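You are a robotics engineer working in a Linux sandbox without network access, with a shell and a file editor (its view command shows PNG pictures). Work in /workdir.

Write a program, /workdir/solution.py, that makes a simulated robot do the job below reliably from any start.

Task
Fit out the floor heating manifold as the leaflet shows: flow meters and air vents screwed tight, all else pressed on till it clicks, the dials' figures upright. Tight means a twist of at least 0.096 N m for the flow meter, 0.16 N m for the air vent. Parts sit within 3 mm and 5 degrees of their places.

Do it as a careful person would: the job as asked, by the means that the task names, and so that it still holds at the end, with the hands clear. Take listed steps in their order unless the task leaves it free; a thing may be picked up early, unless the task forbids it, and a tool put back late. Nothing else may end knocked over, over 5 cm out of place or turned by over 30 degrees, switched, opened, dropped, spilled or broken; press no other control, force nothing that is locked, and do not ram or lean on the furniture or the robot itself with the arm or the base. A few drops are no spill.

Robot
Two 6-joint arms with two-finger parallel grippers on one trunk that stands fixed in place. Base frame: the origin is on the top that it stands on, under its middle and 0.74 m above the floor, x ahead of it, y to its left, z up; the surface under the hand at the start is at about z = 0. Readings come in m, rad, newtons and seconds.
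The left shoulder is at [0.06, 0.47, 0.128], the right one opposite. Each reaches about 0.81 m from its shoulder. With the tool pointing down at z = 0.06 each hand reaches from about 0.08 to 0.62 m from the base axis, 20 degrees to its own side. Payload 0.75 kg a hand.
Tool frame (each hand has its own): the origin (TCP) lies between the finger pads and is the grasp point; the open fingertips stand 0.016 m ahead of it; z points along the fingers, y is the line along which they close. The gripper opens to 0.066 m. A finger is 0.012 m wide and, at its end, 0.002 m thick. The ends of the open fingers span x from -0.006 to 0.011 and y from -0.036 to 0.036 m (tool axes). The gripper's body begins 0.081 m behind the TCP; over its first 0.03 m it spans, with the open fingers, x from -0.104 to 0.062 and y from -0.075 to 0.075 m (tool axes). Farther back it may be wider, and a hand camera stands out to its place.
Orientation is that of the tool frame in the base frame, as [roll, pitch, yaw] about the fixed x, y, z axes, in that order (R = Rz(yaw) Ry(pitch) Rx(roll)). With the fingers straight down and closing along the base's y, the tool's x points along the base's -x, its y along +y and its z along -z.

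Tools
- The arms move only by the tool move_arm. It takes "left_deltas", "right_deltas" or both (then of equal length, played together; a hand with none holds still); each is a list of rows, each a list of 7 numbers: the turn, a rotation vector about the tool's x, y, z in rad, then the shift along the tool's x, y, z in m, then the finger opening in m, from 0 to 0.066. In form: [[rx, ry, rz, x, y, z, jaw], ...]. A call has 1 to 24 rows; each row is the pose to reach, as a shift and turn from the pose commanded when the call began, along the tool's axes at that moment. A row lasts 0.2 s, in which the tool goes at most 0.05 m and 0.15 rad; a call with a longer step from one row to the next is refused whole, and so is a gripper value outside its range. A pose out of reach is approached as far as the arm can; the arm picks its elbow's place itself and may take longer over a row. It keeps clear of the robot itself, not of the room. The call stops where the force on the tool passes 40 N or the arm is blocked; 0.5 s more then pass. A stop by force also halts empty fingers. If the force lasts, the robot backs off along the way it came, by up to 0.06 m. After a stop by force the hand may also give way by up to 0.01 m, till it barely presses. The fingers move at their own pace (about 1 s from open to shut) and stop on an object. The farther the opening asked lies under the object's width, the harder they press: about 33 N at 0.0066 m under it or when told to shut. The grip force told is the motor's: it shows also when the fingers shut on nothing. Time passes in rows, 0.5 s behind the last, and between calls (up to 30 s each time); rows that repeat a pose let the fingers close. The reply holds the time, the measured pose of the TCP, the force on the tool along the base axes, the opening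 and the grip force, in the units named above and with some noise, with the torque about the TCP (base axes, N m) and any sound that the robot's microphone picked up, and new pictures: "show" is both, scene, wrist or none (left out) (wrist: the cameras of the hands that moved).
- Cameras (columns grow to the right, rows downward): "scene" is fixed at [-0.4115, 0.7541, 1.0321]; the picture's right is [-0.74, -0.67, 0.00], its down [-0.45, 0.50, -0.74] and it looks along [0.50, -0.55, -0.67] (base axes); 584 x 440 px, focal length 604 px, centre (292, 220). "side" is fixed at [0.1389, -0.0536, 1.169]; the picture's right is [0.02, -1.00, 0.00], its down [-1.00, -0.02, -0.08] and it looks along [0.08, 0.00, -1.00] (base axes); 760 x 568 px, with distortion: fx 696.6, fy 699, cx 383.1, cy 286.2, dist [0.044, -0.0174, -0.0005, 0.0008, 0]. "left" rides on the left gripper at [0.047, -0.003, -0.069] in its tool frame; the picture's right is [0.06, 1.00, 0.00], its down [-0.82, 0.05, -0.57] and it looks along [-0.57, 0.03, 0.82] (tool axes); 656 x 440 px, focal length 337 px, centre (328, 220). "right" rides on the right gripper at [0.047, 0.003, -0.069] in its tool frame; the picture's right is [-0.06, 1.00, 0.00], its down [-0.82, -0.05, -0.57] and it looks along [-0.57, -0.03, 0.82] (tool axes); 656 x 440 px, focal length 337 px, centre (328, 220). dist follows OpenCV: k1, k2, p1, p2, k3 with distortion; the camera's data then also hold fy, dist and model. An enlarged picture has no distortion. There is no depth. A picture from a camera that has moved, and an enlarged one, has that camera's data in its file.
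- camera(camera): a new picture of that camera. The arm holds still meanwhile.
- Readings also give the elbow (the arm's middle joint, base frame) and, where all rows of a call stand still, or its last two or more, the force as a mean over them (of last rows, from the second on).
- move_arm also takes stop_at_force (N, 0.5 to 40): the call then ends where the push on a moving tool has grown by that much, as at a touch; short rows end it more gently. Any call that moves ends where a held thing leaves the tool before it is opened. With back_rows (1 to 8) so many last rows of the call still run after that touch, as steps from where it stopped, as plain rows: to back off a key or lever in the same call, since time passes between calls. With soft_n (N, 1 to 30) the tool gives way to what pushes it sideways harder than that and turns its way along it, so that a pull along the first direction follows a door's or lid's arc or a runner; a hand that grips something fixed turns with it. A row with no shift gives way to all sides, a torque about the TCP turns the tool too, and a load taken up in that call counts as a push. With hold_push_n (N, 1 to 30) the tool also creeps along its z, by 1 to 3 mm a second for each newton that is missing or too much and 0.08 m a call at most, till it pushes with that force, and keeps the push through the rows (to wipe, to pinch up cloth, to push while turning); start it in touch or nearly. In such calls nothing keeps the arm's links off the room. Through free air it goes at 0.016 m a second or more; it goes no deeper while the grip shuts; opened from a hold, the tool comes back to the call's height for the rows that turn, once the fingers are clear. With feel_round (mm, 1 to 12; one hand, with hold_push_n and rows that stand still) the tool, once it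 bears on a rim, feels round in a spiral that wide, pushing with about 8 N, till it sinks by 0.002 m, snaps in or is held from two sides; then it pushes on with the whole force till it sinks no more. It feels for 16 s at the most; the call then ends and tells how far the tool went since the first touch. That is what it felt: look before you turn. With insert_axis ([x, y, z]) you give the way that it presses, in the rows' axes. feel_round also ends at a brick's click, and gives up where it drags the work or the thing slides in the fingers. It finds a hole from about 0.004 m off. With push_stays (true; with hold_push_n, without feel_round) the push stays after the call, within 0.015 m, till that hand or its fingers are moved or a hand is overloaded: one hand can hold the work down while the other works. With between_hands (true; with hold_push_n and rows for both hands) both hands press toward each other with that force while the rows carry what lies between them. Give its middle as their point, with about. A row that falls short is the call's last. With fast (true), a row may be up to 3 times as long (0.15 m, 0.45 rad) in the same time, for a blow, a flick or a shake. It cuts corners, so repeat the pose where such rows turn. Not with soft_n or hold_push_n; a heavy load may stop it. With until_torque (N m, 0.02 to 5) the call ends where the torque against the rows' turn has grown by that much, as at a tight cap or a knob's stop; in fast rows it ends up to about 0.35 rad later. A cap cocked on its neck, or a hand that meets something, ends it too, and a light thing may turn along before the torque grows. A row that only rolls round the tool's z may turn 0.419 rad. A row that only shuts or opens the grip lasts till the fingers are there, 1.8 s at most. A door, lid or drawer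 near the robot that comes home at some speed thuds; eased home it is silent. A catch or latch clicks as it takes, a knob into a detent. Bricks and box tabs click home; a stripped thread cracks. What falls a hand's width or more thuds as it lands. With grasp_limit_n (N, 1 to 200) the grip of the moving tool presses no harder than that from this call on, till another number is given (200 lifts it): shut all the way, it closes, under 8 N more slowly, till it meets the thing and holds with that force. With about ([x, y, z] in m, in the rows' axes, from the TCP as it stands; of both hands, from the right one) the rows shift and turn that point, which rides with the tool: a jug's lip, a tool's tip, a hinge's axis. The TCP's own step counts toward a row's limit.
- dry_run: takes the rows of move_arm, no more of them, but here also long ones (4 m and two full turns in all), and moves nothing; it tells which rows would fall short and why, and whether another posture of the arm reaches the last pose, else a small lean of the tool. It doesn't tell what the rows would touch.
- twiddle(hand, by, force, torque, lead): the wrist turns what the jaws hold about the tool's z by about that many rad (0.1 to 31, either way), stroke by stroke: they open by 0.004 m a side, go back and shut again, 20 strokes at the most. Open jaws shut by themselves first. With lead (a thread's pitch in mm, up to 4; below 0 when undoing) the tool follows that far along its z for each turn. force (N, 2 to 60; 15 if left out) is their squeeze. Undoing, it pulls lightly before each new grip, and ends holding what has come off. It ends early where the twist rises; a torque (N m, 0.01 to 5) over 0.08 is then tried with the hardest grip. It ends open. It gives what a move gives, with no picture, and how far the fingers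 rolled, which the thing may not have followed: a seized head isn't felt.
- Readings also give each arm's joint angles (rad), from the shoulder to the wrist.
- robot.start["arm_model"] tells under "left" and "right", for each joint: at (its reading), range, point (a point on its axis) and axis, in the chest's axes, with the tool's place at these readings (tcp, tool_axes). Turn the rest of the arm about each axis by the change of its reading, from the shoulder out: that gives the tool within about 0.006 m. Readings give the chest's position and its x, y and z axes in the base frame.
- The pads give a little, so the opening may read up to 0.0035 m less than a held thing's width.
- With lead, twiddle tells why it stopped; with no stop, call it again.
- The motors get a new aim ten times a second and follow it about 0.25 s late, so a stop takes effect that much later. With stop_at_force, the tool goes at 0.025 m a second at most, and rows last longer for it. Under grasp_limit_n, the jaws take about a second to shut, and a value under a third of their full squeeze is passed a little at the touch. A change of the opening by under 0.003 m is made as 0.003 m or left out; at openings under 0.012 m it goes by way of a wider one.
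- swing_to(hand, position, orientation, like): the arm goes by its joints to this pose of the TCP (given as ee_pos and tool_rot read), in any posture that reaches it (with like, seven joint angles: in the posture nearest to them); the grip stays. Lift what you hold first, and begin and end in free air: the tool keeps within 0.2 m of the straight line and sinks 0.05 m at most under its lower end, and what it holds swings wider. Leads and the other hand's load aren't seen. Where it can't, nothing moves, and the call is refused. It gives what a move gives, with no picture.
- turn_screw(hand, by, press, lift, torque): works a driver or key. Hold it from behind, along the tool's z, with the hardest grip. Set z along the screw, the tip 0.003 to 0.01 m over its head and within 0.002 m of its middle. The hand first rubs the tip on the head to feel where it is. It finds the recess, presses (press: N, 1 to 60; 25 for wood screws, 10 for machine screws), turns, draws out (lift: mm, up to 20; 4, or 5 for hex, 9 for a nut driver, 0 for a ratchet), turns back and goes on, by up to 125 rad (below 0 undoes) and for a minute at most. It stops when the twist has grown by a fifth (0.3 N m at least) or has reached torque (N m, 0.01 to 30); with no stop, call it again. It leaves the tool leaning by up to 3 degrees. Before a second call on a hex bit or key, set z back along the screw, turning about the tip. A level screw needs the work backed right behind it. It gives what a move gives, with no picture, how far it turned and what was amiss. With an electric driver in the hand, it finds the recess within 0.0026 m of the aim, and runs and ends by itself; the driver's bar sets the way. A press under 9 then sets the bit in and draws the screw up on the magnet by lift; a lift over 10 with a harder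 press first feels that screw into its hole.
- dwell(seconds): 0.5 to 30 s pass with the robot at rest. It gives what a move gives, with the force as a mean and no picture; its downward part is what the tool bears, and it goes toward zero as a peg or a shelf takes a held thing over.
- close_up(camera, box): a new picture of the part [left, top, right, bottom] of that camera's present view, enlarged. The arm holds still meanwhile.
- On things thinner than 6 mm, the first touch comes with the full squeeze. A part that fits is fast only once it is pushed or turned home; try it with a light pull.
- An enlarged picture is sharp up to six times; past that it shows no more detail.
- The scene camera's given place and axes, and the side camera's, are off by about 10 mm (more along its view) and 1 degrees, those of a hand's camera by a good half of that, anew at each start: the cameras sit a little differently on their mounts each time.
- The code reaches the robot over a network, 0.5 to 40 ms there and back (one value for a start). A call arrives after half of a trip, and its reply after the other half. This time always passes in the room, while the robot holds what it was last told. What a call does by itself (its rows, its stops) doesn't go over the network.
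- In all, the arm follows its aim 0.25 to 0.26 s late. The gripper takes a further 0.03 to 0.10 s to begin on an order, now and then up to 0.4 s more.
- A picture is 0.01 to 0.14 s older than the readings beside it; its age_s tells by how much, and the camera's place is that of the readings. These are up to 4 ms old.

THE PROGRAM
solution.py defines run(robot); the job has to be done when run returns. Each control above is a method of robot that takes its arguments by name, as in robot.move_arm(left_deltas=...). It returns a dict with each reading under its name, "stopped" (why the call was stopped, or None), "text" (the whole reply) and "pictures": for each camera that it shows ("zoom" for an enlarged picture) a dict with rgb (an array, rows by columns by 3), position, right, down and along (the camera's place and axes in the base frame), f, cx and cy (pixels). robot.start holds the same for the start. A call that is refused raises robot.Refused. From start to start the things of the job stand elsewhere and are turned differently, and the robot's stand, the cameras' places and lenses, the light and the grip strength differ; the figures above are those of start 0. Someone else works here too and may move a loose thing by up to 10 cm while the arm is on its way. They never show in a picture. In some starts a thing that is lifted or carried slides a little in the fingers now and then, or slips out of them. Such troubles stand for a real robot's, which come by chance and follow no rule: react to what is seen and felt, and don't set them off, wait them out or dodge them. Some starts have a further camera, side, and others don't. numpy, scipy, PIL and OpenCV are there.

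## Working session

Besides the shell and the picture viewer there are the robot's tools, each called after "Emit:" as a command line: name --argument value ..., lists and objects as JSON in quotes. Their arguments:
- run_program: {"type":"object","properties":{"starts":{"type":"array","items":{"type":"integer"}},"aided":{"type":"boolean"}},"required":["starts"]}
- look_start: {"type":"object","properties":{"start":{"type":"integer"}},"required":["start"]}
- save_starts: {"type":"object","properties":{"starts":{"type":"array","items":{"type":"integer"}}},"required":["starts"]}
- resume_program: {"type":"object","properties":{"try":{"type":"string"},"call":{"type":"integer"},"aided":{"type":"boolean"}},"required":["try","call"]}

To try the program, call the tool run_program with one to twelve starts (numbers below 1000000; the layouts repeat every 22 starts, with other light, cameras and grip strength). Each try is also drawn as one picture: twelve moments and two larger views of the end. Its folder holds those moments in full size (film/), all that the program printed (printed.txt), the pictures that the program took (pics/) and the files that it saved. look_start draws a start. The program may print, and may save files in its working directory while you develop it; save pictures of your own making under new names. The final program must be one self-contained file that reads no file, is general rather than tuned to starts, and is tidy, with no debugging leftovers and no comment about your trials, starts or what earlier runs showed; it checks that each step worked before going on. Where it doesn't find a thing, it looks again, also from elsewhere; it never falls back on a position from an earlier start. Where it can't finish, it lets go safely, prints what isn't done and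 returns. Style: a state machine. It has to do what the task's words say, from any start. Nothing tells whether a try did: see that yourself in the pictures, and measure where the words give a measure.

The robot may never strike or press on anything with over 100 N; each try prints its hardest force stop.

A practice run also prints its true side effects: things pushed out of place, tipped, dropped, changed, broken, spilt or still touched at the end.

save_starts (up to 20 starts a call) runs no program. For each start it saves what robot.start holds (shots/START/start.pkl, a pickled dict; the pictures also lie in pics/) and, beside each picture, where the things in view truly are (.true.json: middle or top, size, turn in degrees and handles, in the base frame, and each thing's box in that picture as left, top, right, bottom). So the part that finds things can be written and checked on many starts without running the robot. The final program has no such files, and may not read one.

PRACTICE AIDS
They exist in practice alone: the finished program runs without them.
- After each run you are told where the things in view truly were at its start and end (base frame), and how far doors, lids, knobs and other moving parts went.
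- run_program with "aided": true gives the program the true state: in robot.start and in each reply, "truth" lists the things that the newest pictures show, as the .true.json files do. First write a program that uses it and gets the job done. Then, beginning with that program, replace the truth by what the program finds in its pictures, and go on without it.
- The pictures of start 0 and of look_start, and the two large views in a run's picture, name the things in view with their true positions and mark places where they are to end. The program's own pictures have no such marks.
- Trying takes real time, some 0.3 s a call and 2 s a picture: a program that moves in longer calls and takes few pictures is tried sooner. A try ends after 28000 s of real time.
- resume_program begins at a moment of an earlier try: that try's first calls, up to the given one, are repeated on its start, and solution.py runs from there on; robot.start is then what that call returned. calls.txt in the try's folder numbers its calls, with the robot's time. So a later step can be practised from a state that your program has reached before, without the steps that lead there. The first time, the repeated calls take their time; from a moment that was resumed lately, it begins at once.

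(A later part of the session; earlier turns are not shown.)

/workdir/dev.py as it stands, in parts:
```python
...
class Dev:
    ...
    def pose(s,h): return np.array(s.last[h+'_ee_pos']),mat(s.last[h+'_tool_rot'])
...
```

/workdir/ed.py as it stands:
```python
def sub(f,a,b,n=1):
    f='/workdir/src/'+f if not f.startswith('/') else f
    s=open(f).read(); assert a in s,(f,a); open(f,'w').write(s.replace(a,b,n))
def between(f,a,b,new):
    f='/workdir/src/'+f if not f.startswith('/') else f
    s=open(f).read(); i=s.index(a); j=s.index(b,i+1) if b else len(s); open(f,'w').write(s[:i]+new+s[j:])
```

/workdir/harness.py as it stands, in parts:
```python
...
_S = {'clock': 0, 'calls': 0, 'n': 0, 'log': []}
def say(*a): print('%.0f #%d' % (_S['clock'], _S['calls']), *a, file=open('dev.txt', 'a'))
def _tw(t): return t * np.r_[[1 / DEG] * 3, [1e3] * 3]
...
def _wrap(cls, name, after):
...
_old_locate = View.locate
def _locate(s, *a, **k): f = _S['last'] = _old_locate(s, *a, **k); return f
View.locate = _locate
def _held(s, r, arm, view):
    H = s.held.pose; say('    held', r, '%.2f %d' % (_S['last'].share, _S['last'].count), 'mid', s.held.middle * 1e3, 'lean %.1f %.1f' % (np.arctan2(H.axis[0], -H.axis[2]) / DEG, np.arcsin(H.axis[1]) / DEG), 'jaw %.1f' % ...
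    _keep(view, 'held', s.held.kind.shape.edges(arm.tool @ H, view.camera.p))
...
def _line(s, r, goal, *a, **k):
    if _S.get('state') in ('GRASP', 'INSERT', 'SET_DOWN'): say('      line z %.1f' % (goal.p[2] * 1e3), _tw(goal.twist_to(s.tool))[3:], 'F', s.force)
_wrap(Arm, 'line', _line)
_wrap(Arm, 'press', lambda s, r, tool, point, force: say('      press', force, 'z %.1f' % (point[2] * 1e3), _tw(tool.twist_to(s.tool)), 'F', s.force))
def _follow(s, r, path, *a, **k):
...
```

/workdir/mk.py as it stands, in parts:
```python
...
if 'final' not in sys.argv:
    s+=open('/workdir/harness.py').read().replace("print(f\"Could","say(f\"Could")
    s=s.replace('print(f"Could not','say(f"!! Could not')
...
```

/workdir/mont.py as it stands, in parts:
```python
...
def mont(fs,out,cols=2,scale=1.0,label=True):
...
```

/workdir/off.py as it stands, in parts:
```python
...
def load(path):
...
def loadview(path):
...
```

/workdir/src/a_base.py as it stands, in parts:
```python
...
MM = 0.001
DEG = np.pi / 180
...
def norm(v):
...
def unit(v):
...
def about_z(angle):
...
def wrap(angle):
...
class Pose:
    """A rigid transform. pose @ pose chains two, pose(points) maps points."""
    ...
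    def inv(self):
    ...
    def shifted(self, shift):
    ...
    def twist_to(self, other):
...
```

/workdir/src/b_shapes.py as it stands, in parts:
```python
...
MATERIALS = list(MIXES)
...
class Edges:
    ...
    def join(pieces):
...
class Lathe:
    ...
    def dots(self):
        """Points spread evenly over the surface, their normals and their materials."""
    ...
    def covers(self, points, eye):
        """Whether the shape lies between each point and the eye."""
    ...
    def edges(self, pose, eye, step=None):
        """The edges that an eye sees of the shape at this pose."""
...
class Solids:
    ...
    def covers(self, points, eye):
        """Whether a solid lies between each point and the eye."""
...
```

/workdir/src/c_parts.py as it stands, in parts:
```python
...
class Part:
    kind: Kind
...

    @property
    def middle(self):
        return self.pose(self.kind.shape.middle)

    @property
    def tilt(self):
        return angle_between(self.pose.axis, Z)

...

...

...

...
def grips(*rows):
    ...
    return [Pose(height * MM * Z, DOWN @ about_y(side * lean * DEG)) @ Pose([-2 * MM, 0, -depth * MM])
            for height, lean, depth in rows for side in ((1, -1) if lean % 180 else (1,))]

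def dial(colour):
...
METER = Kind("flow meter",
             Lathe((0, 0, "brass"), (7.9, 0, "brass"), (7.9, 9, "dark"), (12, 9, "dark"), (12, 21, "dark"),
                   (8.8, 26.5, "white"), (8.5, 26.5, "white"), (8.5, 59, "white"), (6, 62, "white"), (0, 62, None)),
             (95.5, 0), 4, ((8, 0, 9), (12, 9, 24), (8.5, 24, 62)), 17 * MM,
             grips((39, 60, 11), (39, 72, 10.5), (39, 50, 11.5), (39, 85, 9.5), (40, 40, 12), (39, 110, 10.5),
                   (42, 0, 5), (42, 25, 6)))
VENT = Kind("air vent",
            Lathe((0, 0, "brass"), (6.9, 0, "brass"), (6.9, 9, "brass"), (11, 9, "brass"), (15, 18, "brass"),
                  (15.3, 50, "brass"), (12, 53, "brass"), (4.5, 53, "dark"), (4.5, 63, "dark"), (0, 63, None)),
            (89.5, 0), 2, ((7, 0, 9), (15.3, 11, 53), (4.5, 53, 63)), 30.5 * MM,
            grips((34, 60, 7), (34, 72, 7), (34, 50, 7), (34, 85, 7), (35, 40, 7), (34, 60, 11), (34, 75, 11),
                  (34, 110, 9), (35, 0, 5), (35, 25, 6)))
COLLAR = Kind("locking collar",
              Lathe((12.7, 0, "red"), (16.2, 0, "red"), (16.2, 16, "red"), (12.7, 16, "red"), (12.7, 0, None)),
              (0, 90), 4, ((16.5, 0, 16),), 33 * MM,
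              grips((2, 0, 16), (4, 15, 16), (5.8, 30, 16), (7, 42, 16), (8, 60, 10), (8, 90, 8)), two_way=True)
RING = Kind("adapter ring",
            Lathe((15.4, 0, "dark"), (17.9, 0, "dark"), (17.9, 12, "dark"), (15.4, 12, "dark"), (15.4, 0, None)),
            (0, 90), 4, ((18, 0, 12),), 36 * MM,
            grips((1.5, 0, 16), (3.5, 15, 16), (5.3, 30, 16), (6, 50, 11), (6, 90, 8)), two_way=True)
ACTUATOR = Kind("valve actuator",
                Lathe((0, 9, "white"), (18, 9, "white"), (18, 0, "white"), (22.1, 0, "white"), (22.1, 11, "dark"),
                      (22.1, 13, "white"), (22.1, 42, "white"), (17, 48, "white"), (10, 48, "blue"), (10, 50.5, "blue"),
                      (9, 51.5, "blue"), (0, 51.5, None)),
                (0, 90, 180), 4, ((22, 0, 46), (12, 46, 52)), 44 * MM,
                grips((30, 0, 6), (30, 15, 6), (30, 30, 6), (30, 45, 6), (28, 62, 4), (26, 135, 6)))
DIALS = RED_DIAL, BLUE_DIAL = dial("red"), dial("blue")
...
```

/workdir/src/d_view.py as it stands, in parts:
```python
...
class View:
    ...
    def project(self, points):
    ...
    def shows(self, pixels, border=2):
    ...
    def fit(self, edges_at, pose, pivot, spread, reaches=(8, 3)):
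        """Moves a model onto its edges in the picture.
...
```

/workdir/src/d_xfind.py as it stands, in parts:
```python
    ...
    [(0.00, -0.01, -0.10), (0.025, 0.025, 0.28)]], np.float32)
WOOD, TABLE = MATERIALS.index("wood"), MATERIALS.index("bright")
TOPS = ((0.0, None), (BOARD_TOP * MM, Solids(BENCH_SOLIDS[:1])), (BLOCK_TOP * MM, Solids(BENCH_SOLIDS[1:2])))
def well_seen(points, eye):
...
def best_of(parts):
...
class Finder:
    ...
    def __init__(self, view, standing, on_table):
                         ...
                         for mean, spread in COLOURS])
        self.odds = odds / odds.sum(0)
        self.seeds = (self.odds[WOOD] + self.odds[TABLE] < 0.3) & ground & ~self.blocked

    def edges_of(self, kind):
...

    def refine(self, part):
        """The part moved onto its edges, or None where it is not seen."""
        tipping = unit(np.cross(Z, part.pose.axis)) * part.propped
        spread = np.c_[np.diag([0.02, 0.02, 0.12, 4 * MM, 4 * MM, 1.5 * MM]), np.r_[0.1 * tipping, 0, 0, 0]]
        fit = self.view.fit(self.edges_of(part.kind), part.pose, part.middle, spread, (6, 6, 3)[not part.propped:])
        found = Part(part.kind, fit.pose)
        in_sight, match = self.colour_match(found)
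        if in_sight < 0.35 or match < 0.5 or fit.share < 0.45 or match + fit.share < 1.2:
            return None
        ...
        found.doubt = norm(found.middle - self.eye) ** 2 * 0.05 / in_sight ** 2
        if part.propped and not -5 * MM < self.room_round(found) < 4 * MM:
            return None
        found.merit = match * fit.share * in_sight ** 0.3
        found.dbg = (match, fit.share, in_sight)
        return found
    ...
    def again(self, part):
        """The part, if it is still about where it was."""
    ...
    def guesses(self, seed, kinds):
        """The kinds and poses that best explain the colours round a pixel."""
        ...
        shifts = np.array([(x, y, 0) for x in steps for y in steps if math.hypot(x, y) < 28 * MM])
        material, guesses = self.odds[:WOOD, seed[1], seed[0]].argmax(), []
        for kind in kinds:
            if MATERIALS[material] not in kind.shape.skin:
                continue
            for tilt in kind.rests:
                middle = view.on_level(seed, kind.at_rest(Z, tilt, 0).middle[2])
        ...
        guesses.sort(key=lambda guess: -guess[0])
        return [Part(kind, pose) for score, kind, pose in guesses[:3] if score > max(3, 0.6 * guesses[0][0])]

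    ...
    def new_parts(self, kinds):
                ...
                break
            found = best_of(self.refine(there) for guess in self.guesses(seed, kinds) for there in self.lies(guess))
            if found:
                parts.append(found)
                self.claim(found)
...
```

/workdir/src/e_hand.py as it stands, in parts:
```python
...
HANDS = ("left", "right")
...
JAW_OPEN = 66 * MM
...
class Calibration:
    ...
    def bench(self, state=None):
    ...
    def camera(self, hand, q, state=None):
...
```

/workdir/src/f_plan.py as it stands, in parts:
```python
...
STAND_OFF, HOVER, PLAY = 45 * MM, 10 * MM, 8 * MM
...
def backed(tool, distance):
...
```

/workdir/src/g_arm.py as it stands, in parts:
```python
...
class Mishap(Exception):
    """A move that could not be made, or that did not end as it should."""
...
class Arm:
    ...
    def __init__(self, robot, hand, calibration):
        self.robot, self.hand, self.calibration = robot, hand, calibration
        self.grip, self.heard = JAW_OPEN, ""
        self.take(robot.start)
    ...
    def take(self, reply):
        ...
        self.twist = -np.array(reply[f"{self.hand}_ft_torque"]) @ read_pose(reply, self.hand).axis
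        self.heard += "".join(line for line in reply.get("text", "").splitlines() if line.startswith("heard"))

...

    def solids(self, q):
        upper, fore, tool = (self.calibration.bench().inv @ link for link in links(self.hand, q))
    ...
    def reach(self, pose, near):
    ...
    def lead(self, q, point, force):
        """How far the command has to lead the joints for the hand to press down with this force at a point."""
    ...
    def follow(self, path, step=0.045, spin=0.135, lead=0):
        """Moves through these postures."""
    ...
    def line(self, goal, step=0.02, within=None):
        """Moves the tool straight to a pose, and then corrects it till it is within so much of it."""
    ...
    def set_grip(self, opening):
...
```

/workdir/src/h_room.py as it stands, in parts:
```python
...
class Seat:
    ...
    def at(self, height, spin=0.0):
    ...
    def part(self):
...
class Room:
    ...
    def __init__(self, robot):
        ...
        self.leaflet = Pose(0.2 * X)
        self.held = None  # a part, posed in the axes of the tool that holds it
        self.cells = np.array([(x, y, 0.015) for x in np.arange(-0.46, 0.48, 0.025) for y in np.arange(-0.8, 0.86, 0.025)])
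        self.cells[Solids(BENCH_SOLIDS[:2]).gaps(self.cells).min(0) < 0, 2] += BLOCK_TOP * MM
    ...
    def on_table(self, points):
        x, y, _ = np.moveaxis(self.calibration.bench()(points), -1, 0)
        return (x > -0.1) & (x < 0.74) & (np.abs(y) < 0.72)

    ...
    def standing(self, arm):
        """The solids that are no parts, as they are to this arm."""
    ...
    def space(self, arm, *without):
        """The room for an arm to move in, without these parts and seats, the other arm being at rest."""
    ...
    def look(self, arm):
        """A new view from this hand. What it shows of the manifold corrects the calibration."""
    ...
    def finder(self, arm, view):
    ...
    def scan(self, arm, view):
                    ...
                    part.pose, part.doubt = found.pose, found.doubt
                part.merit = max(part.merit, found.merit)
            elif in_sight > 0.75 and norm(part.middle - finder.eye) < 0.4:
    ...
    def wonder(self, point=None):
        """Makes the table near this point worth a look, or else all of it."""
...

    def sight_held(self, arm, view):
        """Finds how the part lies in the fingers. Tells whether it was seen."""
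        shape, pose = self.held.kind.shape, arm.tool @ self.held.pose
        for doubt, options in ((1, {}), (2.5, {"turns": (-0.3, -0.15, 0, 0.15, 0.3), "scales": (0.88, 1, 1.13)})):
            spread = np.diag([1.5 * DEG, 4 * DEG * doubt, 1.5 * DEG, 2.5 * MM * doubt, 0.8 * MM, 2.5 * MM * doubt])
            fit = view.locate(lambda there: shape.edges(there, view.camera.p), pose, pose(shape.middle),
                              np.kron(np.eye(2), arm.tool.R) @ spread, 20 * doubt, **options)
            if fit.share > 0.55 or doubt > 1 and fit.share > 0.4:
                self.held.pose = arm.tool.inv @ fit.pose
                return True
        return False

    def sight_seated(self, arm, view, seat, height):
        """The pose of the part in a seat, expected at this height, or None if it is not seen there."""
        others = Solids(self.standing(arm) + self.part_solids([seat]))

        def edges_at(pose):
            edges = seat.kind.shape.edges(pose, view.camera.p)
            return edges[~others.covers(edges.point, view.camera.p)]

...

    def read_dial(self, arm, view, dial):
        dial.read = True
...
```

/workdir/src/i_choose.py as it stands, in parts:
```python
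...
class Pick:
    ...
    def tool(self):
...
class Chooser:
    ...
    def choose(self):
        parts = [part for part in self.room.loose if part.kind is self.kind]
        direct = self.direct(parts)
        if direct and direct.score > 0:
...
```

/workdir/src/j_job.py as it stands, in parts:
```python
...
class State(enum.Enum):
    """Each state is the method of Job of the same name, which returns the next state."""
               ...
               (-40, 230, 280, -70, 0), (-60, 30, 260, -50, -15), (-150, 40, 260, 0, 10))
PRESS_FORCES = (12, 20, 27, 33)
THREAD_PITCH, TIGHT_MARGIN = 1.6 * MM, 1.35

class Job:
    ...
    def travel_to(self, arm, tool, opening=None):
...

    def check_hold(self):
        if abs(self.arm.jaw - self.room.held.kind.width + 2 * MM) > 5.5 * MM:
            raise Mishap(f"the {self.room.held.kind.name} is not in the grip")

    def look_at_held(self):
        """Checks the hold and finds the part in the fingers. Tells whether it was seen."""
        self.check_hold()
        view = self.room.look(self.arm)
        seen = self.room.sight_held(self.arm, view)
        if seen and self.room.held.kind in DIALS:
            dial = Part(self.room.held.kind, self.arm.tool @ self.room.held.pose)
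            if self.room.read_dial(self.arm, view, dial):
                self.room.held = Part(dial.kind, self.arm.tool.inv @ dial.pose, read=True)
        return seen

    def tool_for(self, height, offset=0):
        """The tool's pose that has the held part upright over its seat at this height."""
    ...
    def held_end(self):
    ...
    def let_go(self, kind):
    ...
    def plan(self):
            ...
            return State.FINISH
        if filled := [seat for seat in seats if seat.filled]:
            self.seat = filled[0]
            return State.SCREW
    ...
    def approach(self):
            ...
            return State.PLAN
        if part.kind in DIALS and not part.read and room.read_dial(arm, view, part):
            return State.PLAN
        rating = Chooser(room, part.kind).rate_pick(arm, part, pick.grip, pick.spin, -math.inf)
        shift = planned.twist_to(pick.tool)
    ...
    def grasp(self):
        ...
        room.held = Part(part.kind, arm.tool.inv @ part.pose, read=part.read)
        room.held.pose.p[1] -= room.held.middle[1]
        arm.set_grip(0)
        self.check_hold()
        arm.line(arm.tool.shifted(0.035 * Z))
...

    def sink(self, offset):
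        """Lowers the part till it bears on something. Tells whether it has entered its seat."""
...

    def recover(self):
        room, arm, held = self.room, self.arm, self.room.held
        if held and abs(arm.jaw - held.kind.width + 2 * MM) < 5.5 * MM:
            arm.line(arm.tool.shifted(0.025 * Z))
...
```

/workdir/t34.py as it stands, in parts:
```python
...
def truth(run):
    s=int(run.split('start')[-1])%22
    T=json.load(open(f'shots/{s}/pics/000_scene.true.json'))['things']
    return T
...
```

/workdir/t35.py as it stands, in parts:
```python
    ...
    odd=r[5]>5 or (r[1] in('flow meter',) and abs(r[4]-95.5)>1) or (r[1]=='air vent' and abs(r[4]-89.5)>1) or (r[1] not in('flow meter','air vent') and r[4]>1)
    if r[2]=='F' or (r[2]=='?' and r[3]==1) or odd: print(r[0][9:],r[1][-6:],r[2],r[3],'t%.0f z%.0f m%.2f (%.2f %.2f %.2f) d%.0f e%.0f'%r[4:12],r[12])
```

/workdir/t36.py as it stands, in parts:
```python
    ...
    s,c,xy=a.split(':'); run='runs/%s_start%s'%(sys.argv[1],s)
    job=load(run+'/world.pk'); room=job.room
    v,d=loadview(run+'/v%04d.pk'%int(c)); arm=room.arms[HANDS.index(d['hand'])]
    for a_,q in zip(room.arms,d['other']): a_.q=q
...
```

View /workdir/v/a.png

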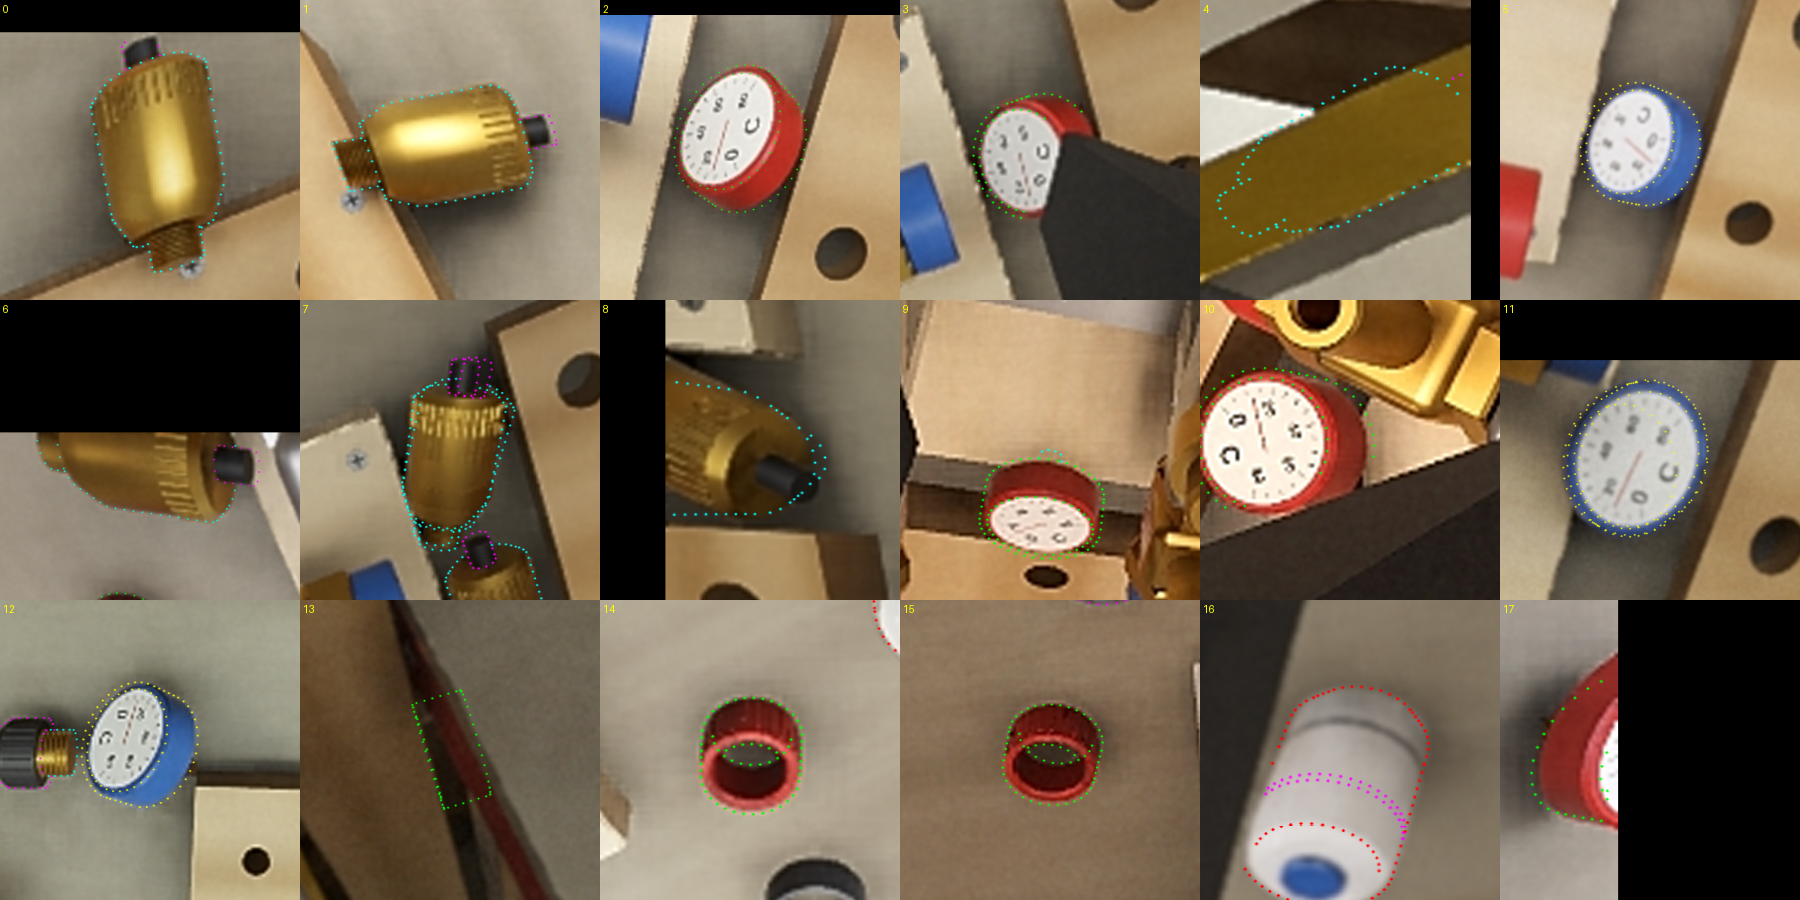

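```bash
cd /workdir; cat > t37.py <<'EOF'
exec(open('off.py').read())
out=[]
for run in sys.argv[1:]:
    job=load(run+'/world.pk'); room=job.room; B=room.calibration.bench()
    s=int(run.split('start')[-1])%22
    T=json.load(open(f'shots/{s}/pics/000_scene.true.json'))['things']
    known=list(room.loose)
    for t in T:
        P=B.inv(np.array(t['centre']))
        if not any(p.kind.name==t['name'] and norm((p.middle-P)[:2])<0.02 for p in known):
            print(run,t['name'],t['centre'],P*1e3)
            n=0
            for f in sorted(_g.glob(run+'/v*.pk')):
                v,d=loadview(f); px=v.project(P)
                if v.shows(px,10) and well_seen(P,v.camera.p) and n<3:
                    arm=room.arms[HANDS.index(d['hand'])]
                    for a_,q in zip(room.arms,d['other']): a_.q=q
                    room.loose=[]; F=room.finder(arm,v)
                    if F.standing.covers(P[None],v.camera.p)[0]: continue
                    n+=1
                    r=int(0.04*v.f/norm(P-v.camera.p)); u,w=(px+100).astype(int)
                    for im in (v.rgb,np.uint8(255*np.stack([F.odds[0],F.seeds,F.odds[4]],-1))):
                        out.append(cv2.resize(np.pad(im,((100,100),(100,100),(0,0)))[w-r:w+r,u-r:u+r],(200,200),interpolation=cv2.INTER_CUBIC))
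                    print('  ',f[-8:],'%.2f'%norm(P-v.camera.p))
mont(out,'v/a.png',6,1)
EOF
python3 t37.py runs/020_start{9,11,13}
```

```text
runs/020_start9 adapter ring [0.293, -0.507, 0.006] [ -72.6 -386.8    6.1]
   v0023.pk 0.42
   v0025.pk 0.35
   v0027.pk 0.35
runs/020_start9 adapter ring [0.225, -0.523, 0.006] [-140.4 -403.3    6.1]
   v0023.pk 0.46
   v0025.pk 0.36
   v0027.pk 0.34
runs/020_start11 adapter ring [0.122, -0.337, 0.006] [-238.8 -215.5    6.1]
   v0027.pk 0.35
   v0049.pk 0.45
runs/020_start13 adapter ring [0.503, -0.48, 0.006] [ 138.8 -460.4    6.3]
   v0019.pk 0.34
```

View /workdir/v/a.png

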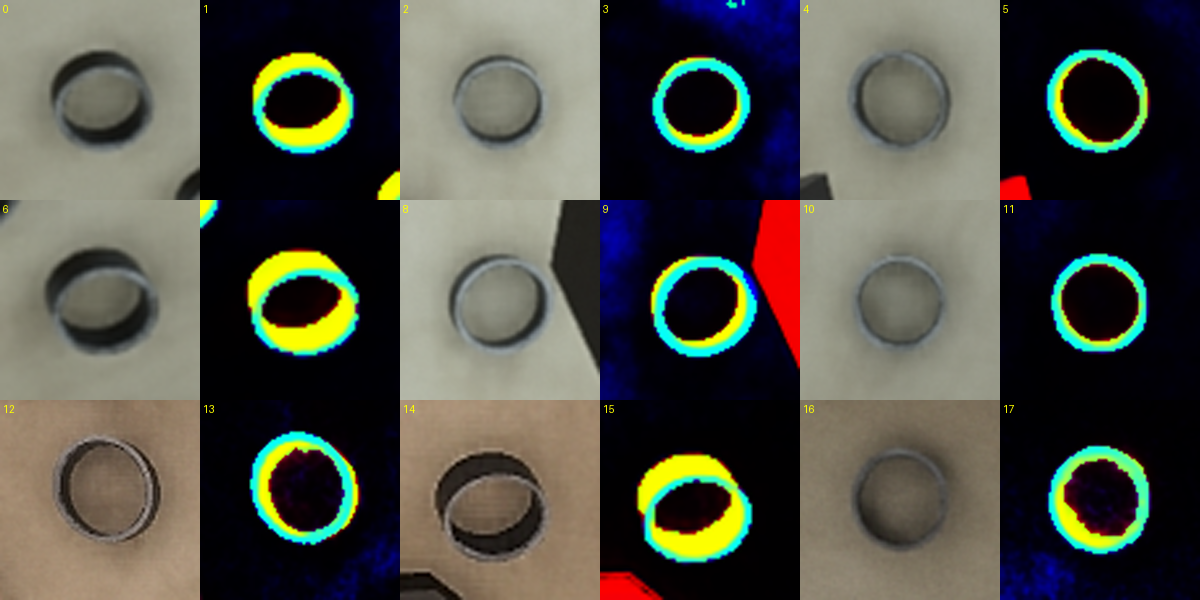

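```bash
cd /workdir; cat > e1.py <<'EOF'
from ed import *
sub('d_xfind.py','WOOD, TABLE = MATERIALS.index("wood"), MATERIALS.index("bright")','DARK, WHITE, WOOD, TABLE = map(MATERIALS.index, ("dark", "white", "wood", "bright"))')
sub('d_xfind.py',"""        self.odds = odds / odds.sum(0)
""","""        self.odds = odds / odds.sum(0)
        self.odds[DARK] += self.odds[WHITE] * np.clip(0.7 - 4 * colour[..., 2], 0, 1)  # gloss on black
""")
sub('d_xfind.py',"""        material, guesses = self.odds[:WOOD, seed[1], seed[0]].argmax(), []
        for kind in kinds:
            if MATERIALS[material] not in kind.shape.skin:
                continue
""","""        odds, guesses = self.odds[:WOOD, seed[1], seed[0]], []
        for kind in kinds:
            if odds[kind.shape.dots[2]].max() < 0.5 * odds.max():
                continue
""")
sub('d_xfind.py',"""        found.merit = match * fit.share * in_sight ** 0.3
""","""        found.merit = match * fit.share * in_sight ** 0.3 * found.likelihood
""")
sub('d_xfind.py',"            if found:\n                parts.append","            if found := found and found.merit > 0.42 and found:\n                parts.append")
sub('d_xfind.py',"""            if found := found and found.merit > 0.42 and found:
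""","""            found = found if found and found.merit > 0.42 else None
            if found:
""")
sub('c_parts.py',"""    @property
    def solids(self):""","""    @property
    def likelihood(self):
        \"\"\"Parts seldom lie otherwise than in their first way, or elsewhere than on the table.\"\"\"
        return 0.85 ** (int(abs(self.tilt - self.kind.rests[0] * DEG) > DEG) + int(self.lowest > 5 * MM))

    @property
    def solids(self):""")
sub('d_xfind.py',"guesses[:3] if score > max(3, 0.6 * guesses[0][0])","guesses[:4] if score > max(3, 0.55 * guesses[0][0])")
sub('h_room.py',"(np.abs(y) < 0.72)","(y > -0.72) & (y < 0.56)")
EOF
python3 e1.py;  (python3 t34.py runs/020_start{2,5,6,7,9,10} & python3 t34.py runs/020_start{11,12,13,14,15}; wait) >/dev/null; python3 t35.py
```

```text
591
adapter ring 108 [51. 58. 73. 79.] [ 5.  9. 13.]
air vent 53 [44. 49. 63. 73.] 
blue dial 19 [46. 48. 65. 73.] 
flow meter 141 [44. 56. 68. 76.] [ 4.  7. 11.]
locking collar 128 [43. 60. 75. 84.] [ 4.  9. 11.]
red dial 25 [43. 47. 70. 81.] 
valve actuator 103 [42. 45. 55. 71.] [ 4. 10. 14.]
start2/v0007.pk d dial ? 4 t45 z0 m0.43 (0.95 0.67 0.46) d45 e0 [-40. 222.  13.]
start2/v0012.pk r vent ? 2 t111 z0 m0.74 (0.94 0.93 0.99) d6 e0 [-130.  293.   21.]
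start2/v0012.pk d dial ? 4 t45 z0 m0.60 (0.95 0.85 0.65) d17 e0 [-33. 221.  13.]
start2/v0016.pk d dial ? 4 t45 z0 m0.56 (0.92 0.72 1.00) d4 e0 [-33. 222.  13.]
start2/v0016.pk r vent ? 1 t90 z0 m0.87 (0.98 0.89 1.00) d9 e0 [228. 345.  15.]
start2/v0020.pk r vent ? 1 t90 z0 m0.45 (0.98 0.46 0.98) d11 e0 [-102.  689.   15.]
start2/v0022.pk d dial ? 4 t45 z0 m0.44 (0.98 0.54 0.92) d10 e0 [-35. 222.  13.]
start5/v0005.pk  meter T 3 t68 z0 m0.70 (0.94 0.88 1.00) d6 e4 [-112.  -37.   19.]
start5/v0012.pk e dial ? 2 t45 z0 m0.63 (0.90 0.82 0.99) d9 e0 [ 44. 220.  13.]
start5/v0014.pk  meter T 3 t70 z0 m0.58 (0.89 0.81 0.83) d8 e7 [-109.  -37.   19.]
start5/v0016.pk e dial ? 2 t45 z0 m0.63 (0.94 0.79 1.00) d5 e0 [ 44. 220.  13.]
start5/v0016.pk e dial ? 1 t90 z0 m0.53 (0.87 0.91 0.45) d47 e0 [151. -92.  20.]
start6/v0007.pk e dial ? 1 t0 z0 m0.68 (0.86 0.94 0.56) d24 e0 [101. 147.  15.]
start7/v0016.pk e dial ? 1 t0 z0 m0.88 (0.92 0.97 1.00) d9 e0 [267. 292.  15.]
start9/v0016.pk e dial ? 3 t45 z0 m0.73 (0.97 0.92 0.92) d9 e0 [166. 371.  13.]
start9/v0020.pk e dial ? 3 t45 z0 m0.71 (0.93 0.92 0.93) d8 e0 [162. 370.  13.]
start9/v0020.pk collar F 1 t0 z-0 m0.47 (0.92 0.69 0.36) d47 e419 [ 87. 436.   8.]
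start9/v0036.pk e dial ? 3 t45 z0 m0.76 (0.93 0.96 1.00) d5 e0 [163. 370.  13.]
start10/v0021.pk d dial ? 1 t0 z0 m0.97 (0.97 1.00 1.00) d6 e0 [-187.  398.   15.]
start12/v0015.pk d dial ? 1 t0 z0 m0.69 (0.96 0.89 0.49) d36 e0 [ 20. 442.  15.]
start12/v0015.pk e dial ? 1 t0 z0 m0.89 (0.92 0.97 1.00) d9 e0 [246. 292.  15.]
start13/v0016.pk e dial ? 6 t45 z0 m0.46 (0.84 0.66 0.95) d5 e0 [-26. 213.  13.]
start13/v0021.pk r vent ? 1 t90 z0 m0.84 (0.95 0.88 0.99) d8 e0 [-140.  300.   15.]
start14/v0005.pk  meter T 5 t72 z0 m0.73 (0.93 0.92 1.00) d6 e9 [-119.  -60.   18.]
start14/v0012.pk  meter T 5 t72 z0 m0.71 (0.93 0.95 0.85) d12 e10 [-118.  -58.   18.]
start14/v0014.pk  meter T 5 t70 z0 m0.72 (0.87 0.98 0.96) d6 e11 [-117.  -58.   19.]
start14/v0016.pk e dial ? 1 t0 z0 m0.87 (0.91 0.97 0.94) d8 e0 [168. 327.  15.]
start15/v0012.pk collar F 1 t0 z0 m0.48 (0.99 0.65 0.39) d68 e595 [-31. 411.   8.]
start15/v0022.pk d dial ? 1 t0 z0 m0.93 (0.93 1.00 1.00) d8 e0 [-36. 402.  15.]
start15/v0024.pk r vent ? 1 t90 z0 m0.85 (0.91 0.93 1.00) d6 e0 [165. 414.  15.]
```

```bash
cd /workdir; cat > e1.py <<'EOF'
from ed import *
# finder
sub('d_xfind.py',"""        tipping = unit(np.cross(Z, part.pose.axis)) * part.propped
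""","""        tips = part.propped or part.kind in DIALS and 0.1 < part.tilt < 1.2
        tipping = unit(np.cross(Z, part.pose.axis)) * tips
""")
sub('d_xfind.py',"(6, 6, 3)[not part.propped:]","(6, 6, 3) if tips else (6, 3)")
sub('d_xfind.py',"def refine(self, part):","def refine(self, part, least_in_sight=0.35):")
sub('d_xfind.py',"if in_sight < 0.35 or","if in_sight < least_in_sight or")
sub('d_xfind.py',"if part.propped and not -5","if part.propped and part.kind not in DIALS and not -5")
sub('d_xfind.py',"best_of(self.refine(there) for","best_of(self.refine(there, 0.5) for")
sub('c_parts.py',"for side in ((1, -1) if lean","for side in ((-1, 1) if lean")
s=open('src/d_xfind.py').read()
s+='''

def dial_turn(view, pose):
    """The turn about a dial's axis from the x of its pose to the top of its figures, or None if they are not clear.

    Its face has a tick every 15 degrees up to 120 either side of the top, and a figure or the unit every 60.
    """
    angles = np.arange(360) * DEG
    radial = np.c_[np.cos(angles), np.sin(angles), 0 * angles]

    def ink(inner, outer):
        pixels = view.project(pose(np.linspace(inner, outer, 9)[:, None, None] * MM * radial + 30 * MM * Z))
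        red = cv2.remap(view.smooth[..., 0], pixels.astype(np.float32), None, cv2.INTER_LINEAR).mean(0)
        shown = view.shows(pixels).all(0)
        return -np.log(red + 0.01), shown

    def match(values, shown, pattern, width):
        def circular(a, b):
            return np.fft.irfft(np.fft.rfft(a) * np.conj(np.fft.rfft(b)), 360)
        window = np.exp(-0.5 * (wrap(angles) / width) ** 2)
        ripple = (values - circular(values * shown, window) / (circular(shown, window) + 1e-6)) * shown
        return circular(ripple, pattern) / (norm(ripple) * np.sqrt(circular(shown, pattern ** 2).clip(1)) + 1e-9)

    ticks = match(*ink(13.6, 15.4), np.cos(24 * angles) * (np.abs(wrap(angles)) < 126 * DEG), 8 * DEG)
    figures = match(*ink(7.5, 12), np.cos(6 * angles), 30 * DEG)
    scores = ticks + 0.5 * figures
    best = scores.argmax()
    rival = scores[np.abs(wrap(angles - angles[best])) > 10 * DEG].max()
    if ticks[best] < 0.5 or scores[best] - rival < 0.06:
        return None
    before, here, after = ticks[np.arange(best - 1, best + 2) % 360]
    return (best + np.clip(0.5 * (before - after) / min(before - 2 * here + after, -1e-6), -1, 1)) * DEG
'''
open('src/d_xfind.py','w').write(s)
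EOF
python3 e1.py; cat > t38.py <<'EOF'
exec(open('off.py').read())
src=open('src/d_xfind.py').read(); src=src[src.index('def dial_turn'):].replace("    if ticks[best]","    _S['d']=(ticks[best],figures[best],scores[best]-rival,best)\n    if ticks[best]"); exec(src)
out=[]
def show(v,pose,tag):
    a=dial_turn(v,pose); d=_S['d']; P=pose@Pose(R=about_z(d[3]*DEG))
    g=np.linspace(-21,21,150)*MM; pts=-g[:,None,None]*X-g[None,:,None]*Y+30*MM*Z
    im=cv2.remap(v.rgb,v.project(P(pts)).astype(np.float32),None,cv2.INTER_CUBIC)
    cv2.putText(im,'%.2f %.2f %.2f'%d[:3],(2,146),0,.45,(0,255,0) if a is not None else (255,0,255),1); cv2.putText(im,'%.0f'%(norm(pose.p-v.camera.p)*1e3),(115,12),0,.45,(0,255,0),1); out.append(im)
for f in sorted(_g.glob('runs/01[68]_start44/z*.pk')):
    d=pickle.load(open(f,'rb')); v,_=loadview(os.path.dirname(f)+'/v%04d.pk'%(int(f[-7:-3])-1)); show(v,Pose(*d['dial']),f)
for run in sorted(_g.glob('runs/020_*'))[:7]:
    job=load(run+'/world.pk'); room=job.room; ds=[p for p in room.loose if p.kind in DIALS]
    for f in sorted(_g.glob(run+'/v*.pk')):
        v,d=loadview(f); F=None
        for p in ds:
            if norm(p.middle-v.camera.p)<0.33 and v.shows(v.project(p.middle),20):
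                arm=room.arms[HANDS.index(d['hand'])]
                for a_,q in zip(room.arms,d['other']): a_.q=q
                F=F or room.finder(arm,v); q=F.again(p)
                if q: show(v,q.pose,f)
mont(out[:44],'v/a.png',11,1)
EOF
python3 t38.py
```

```text
(no output)
```

View /workdir/v/a.png

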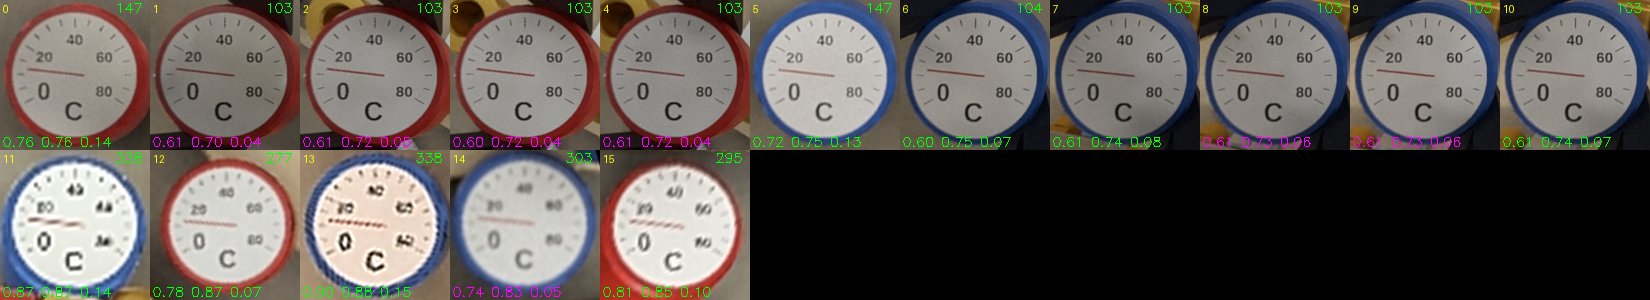

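```bash
cd /workdir; cat > e1.py <<'EOF'
from ed import *
sub('d_xfind.py',"np.cos(24 * angles) * (np.abs(wrap(angles)) < 126 * DEG)","np.cos(24 * angles) * np.sign(126 * DEG - np.abs(wrap(angles)))")
sub('d_xfind.py',"ticks[best] < 0.5 or scores[best] - rival < 0.06","ticks[best] < 0.35 or scores[best] - rival < 0.08")
between('h_room.py',"    def sight_held(","    def sight_seated(",'''    def sight_held(self, arm, view):
        """Finds how the part lies in the fingers: as it was taken, unless it has slid. Tells whether it was seen."""
        shape = self.held.kind.shape

        def locate(part, sizes, reach, **options):
            pose, spread = arm.tool @ part.pose, np.diag(np.r_[np.array(sizes[:3]) * DEG, np.array(sizes[3:]) * MM])
            return view.locate(lambda there: shape.edges(there, view.camera.p), pose, pose(shape.middle),
                               np.kron(np.eye(2), arm.tool.R) @ spread, reach, **options)

        fit = locate(self.taken, (0.7, 0.7, 0.7, 2, 0.6, 2), 16)
        slid = locate(self.held, (1.5, 8, 1.5, 5, 0.8, 5), 50, turns=(-0.3, -0.15, 0, 0.15, 0.3), scales=(0.88, 1, 1.13))
        if slid.share > max(0.4, fit.share + (-0.02 if self.taken.doubt else 0.1)):
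            fit = slid
            self.taken = Part(self.held.kind, arm.tool.inv @ fit.pose)
        if fit.share > 0.4:
            self.held.pose = arm.tool.inv @ fit.pose
        return fit.share > 0.4

''')
between('h_room.py',"    def read_dial(",None,"")
sub('h_room.py',"        self.held = None  # a part, posed in the axes of the tool that holds it\n","        self.held = self.taken = None  # a part as last seen and as it was taken, in the axes of the tool that holds it\n")
sub('h_room.py',"""                part.merit = max(part.merit, found.merit)""","""                part.merit = max(part.merit, found.merit)""")
sub('d_xfind.py','''def dial_turn(view, pose):
    """The turn about a dial's axis from the x of its pose to the top of its figures, or None if they are not clear.
''','''def read_dial(view, pose):
    """A dial's pose, turned about its axis till its x is the top of its figures, or None if they are not clear.
''')
sub('d_xfind.py',"    return (best + np.clip(0.5 * (before - after) / min(before - 2 * here + after, -1e-6), -1, 1)) * DEG\n",
"    return pose @ Pose(R=about_z((best + np.clip(0.5 * (before - after) / min(before - 2 * here + after, -1e-6), -1, 1)) * DEG))\n")
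sub('i_choose.py',"""        parts = [part for part in self.room.loose if part.kind is self.kind]
""","""        parts = sorted((part for part in self.room.loose if part.kind is self.kind), key=lambda part: -part.merit)
        parts = parts[:len(self.seats)]
""")
# job
sub('j_job.py',"""            dial = Part(self.room.held.kind, self.arm.tool @ self.room.held.pose)
            if self.room.read_dial(self.arm, view, dial):
                self.room.held = Part(dial.kind, self.arm.tool.inv @ dial.pose, read=True)
""","""            upright = read_dial(view, self.arm.tool @ self.room.held.pose)
            self.room.held.read = upright is not None
            if upright:
                self.room.held.pose = self.arm.tool.inv @ upright
""")
sub('j_job.py',"""        if part.kind in DIALS and not part.read and room.read_dial(arm, view, part):
            return State.PLAN
""","""        if part.kind in DIALS and not part.read and (upright := read_dial(view, part.pose)):
            part.pose, part.read = upright, True
            return State.PLAN
""")
sub('j_job.py',"""        room.held.pose.p[1] -= room.held.middle[1]
""","""        room.held.pose.p[1] -= room.held.middle[1]
        room.taken = dataclasses.replace(room.held, doubt=10 * MM * part.propped)
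""")
between('j_job.py',"    def sink(","    def recover(",'''    def sink(self, offset, rim, floor):
        """Lowers the part past the rim till it bears on something. Gives the height at which it stops."""
        for height in np.arange(rim - 3.5 * MM, floor - 1.5 * MM, -3 * MM):
            self.arm.line(self.tool_for(height, offset), step=4 * MM)
            if self.held_end[2] - height > 2.6 * MM or self.arm.clicked:
                break
        return self.held_end[2]

    def hover(self, offset, rim):
        self.arm.line(self.tool_for(rim + 3 * MM, offset), within=0.5 * MM)

    def insert(self):
        seat, arm = self.seat, self.arm
        seat.tries += 1
        arm.clicked = False
        if seat.mouth > seat.gate:
            arm.line(self.tool_for(seat.mouth + 3 * MM), within=1.2 * MM)
            arm.line(self.tool_for(seat.gate + 8 * MM), step=12 * MM)
        arm.line(self.tool_for(seat.gate + 4 * MM), within=1 * MM)
        if self.look_at_held():
            across, rim = unit(arm.tool.R[:, 1] * (1, 1, 0)), seat.gate
            if seat.torque:
                self.hover(5 * MM * across, rim + 1 * MM)
                rim = self.sink(5 * MM * across, rim, rim - 8 * MM)
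                arm.line(arm.tool.shifted(3 * MM * Z))
            for along, sideways in PECKS:
                offset = along * np.cross(Z, across) + sideways * across
                self.hover(offset, rim)
                if self.sink(offset, rim, rim - seat.gate + seat.home) < rim - 3.3 * MM:
                    return State.RELEASE if seat.torque else State.PRESS
                arm.line(arm.tool.shifted(3 * MM * Z))
        arm.line(self.tool_for(seat.mouth + HOVER))
        return State.INSERT if seat.tries % 2 else State.SET_DOWN

    def press(self):
        arm, force = self.arm, 14
        offset = (self.held_end - self.seat.spot) * (1, 1, 0)
        for _ in range(12):
            if arm.clicked:
                break
            arm.press(self.tool_for(self.held_end[2], offset), self.held_end, force)
            force += min(12, 1.2 * (MOST_PUSH - norm(arm.force)))
        return State.RELEASE

    def release(self):
        room, arm, seat = self.room, self.arm, self.seat
        self.let_go(seat.kind)
        seat.filled, seat.done = True, arm.clicked and not seat.torque
        pose = room.sight_seated(arm, room.look(arm), seat, seat.entered if seat.torque else seat.home)
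        if not pose:
            seat.filled = seat.done = False
            room.wonder(seat.spot)
        return State.PLAN

    def screw(self):
        room, seat = self.room, self.seat
        seat.tries += 1
        opening, point = seat.kind.width + 1.5 * PLAY, seat.at(seat.entered + 38 * MM).p
        strokes = max((room.space(arm, seat).strokes(point, opening) for arm in room.arms), key=lambda option: option.value)
        arm = strokes.arm
        if not strokes.postures:
            return State.FINISH
        self.travel_to(arm, backed(room.calibration.tool(arm.hand, strokes.postures[0]), STAND_OFF), opening)
        pose = room.sight_seated(arm, room.look(arm), seat, seat.entered)
        tools = strokes.tools
        turned, tight = 0, 0
        while turned < 3.6 * 2 * np.pi:
            drop = min(THREAD_PITCH * turned / (2 * np.pi), seat.entered - seat.home) * Z
            postures = [arm.reach(tool.shifted(-drop), q) for tool, q in zip(tools, strokes.postures)]
            arm.line(tools[0].shifted(-drop), within=1 * MM)
            arm.set_grip(0)
            self.check_hold(seat.kind)
            for stretch in np.array_split(postures[1:], math.ceil(strokes.angle / 1.6)):
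                arm.follow(stretch, spin=strokes.spin, lead=arm.lead(stretch[-1], point, 4))
                turned += len(stretch) * 10 * DEG
            arm.set_grip(opening)
            arm.follow(postures[-2::-1], spin=max(strokes.spin, 0.25))
        seat.done = True
        arm.line(backed(arm.tool, STAND_OFF))
        pose = room.sight_seated(arm, room.look(arm), seat, seat.home)
        return State.PLAN

''')
sub('j_job.py',"""    def check_hold(self):
        if abs(self.arm.jaw - self.room.held.kind.width + 2 * MM) > 5.5 * MM:
            raise Mishap(f"the {self.room.held.kind.name} is not in the grip")
""","""    def check_hold(self, kind):
        if not self.arm.holds(kind):
            raise Mishap(f"the {kind.name} is not in the grip")
""")
sub('j_job.py',"        self.check_hold()\n        view","        self.check_hold(self.room.held.kind)\n        view")
sub('j_job.py',"        self.check_hold()\n","        self.check_hold(part.kind)\n")
sub('j_job.py',"if held and abs(arm.jaw - held.kind.width + 2 * MM) < 5.5 * MM:","if held and arm.holds(held.kind):")
sub('j_job.py',"PRESS_FORCES = (12, 20, 27, 33)\n","""# Offsets at which a part is tried on its seat: along the hand, where its camera judges worst, and sideways.
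PECKS = np.array([(0, 0), (1.3, 0), (-1.3, 0), (0.6, 1.2), (-0.6, -1.2), (-0.6, 1.2), (0.6, -1.2), (2.6, 0), (-2.6, 0)]) * MM
MOST_PUSH = 36
""")
sub('j_job.py',"""        if filled := [seat for seat in seats if seat.filled]:
""","""        seats = [seat for seat in seats if seat.torque or not seat.filled]
        if not seats:
            return State.FINISH
        if filled := [seat for seat in seats if seat.filled]:
""")
sub('g_arm.py','self.grip, self.heard = JAW_OPEN, ""','self.grip, self.clicked = JAW_OPEN, False')
sub('g_arm.py','''self.heard += "".join(line for line in reply.get("text", "").splitlines() if line.startswith("heard"))''','''self.clicked |= any(line.startswith("heard") and "snap" in line for line in reply.get("text", "").splitlines())''')
sub('g_arm.py',"""    def solids(self, q):""","""    def holds(self, kind):
        return abs(self.jaw - kind.width + 2 * MM) < 5.5 * MM

    def solids(self, q):""")
sub('c_parts.py','''(8.8, 26.5, "white"), (8.5, 26.5, "white"), (8.5, 59, "white")''','''(8.8, 26.5, "white"), (8.5, 26.5, "white"), (8.5, 59, "white")''')
H='/workdir/harness.py'
sub(H,"""'F', s.force)
_wrap(Arm, 'follow'""","""'F', s.force, 'T', np.array(_S['reply'][s.hand + '_ft_torque']) * 100)
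_wrap(Arm, 'follow'""")
sub(H,"def _locate(s, *a, **k): f = _S['last'] = _old_locate(s, *a, **k); return f","def _locate(s, *a, **k): _S['prev'] = _S.get('last'); f = _S['last'] = _old_locate(s, *a, **k); return f")
sub(H,"say('    held', r, '%.2f %d' % (_S['last'].share, _S['last'].count),","say('    held', r, '%.2f/%.2f %d' % (_S['prev'].share, _S['last'].share, _S['last'].count), 'slid', _tw((arm.tool @ H).twist_to(_S['last'].pose)),")
sub(H,"say('      press', force, 'z %.1f' % (point[2] * 1e3),","say('      press %.0f' % force, 'z %.1f' % (point[2] * 1e3),")
sub(H,"""    if _S.get('state') in ('GRASP', 'INSERT', 'SET_DOWN'): say(""","""    if _S.get('state') in ('GRASP', 'SET_DOWN') and k.get('step'): say(""")
open(H,'a').write('''
_wrap(Job, 'sink', lambda s, r, offset, rim, floor: say('      sink off', offset[:2] * 1e3, 'rim %+.1f depth %.1f' % ((rim - s.seat.gate) * 1e3, (rim - r) * 1e3), 'at', (s.held_end - s.seat.spot)[:2] * 1e3, 'F', s.arm.force))
_old_read = read_dial
def read_dial(view, pose):
    r = _old_read(view, pose); say('    dial', r and '%.1f' % (np.arctan2(r.R[1, 0], r.R[0, 0]) / DEG)); return r
''')
EOF
python3 e1.py; cat > h_order.py <<'EOF'
_START=int(_os.getcwd().split('start')[-1])
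_ORD={0:None,1:(VENT,),2:DIALS,3:(RING,ACTUATOR)}[_START//22%4]
def _HOOK(job,state,nxt):
    if state is State.LOCATE:
        if _ORD: job.room.seats=[s for s in job.room.seats if s.kind in _ORD]
        else: job.room.seats=[s for s in job.room.seats if s.kind is METER][1:3]+[s for s in job.room.seats if s.kind is COLLAR][1:3]
        if _ORD and RING in _ORD: job.room.seats=[job.room.seats[i] for i in (0,3,4,7)]
    if job.mishaps>3 or _S['clock']>400: return State.END
    return nxt
EOF
python3 mk.py h_order.py
```

```text
(no output)
```

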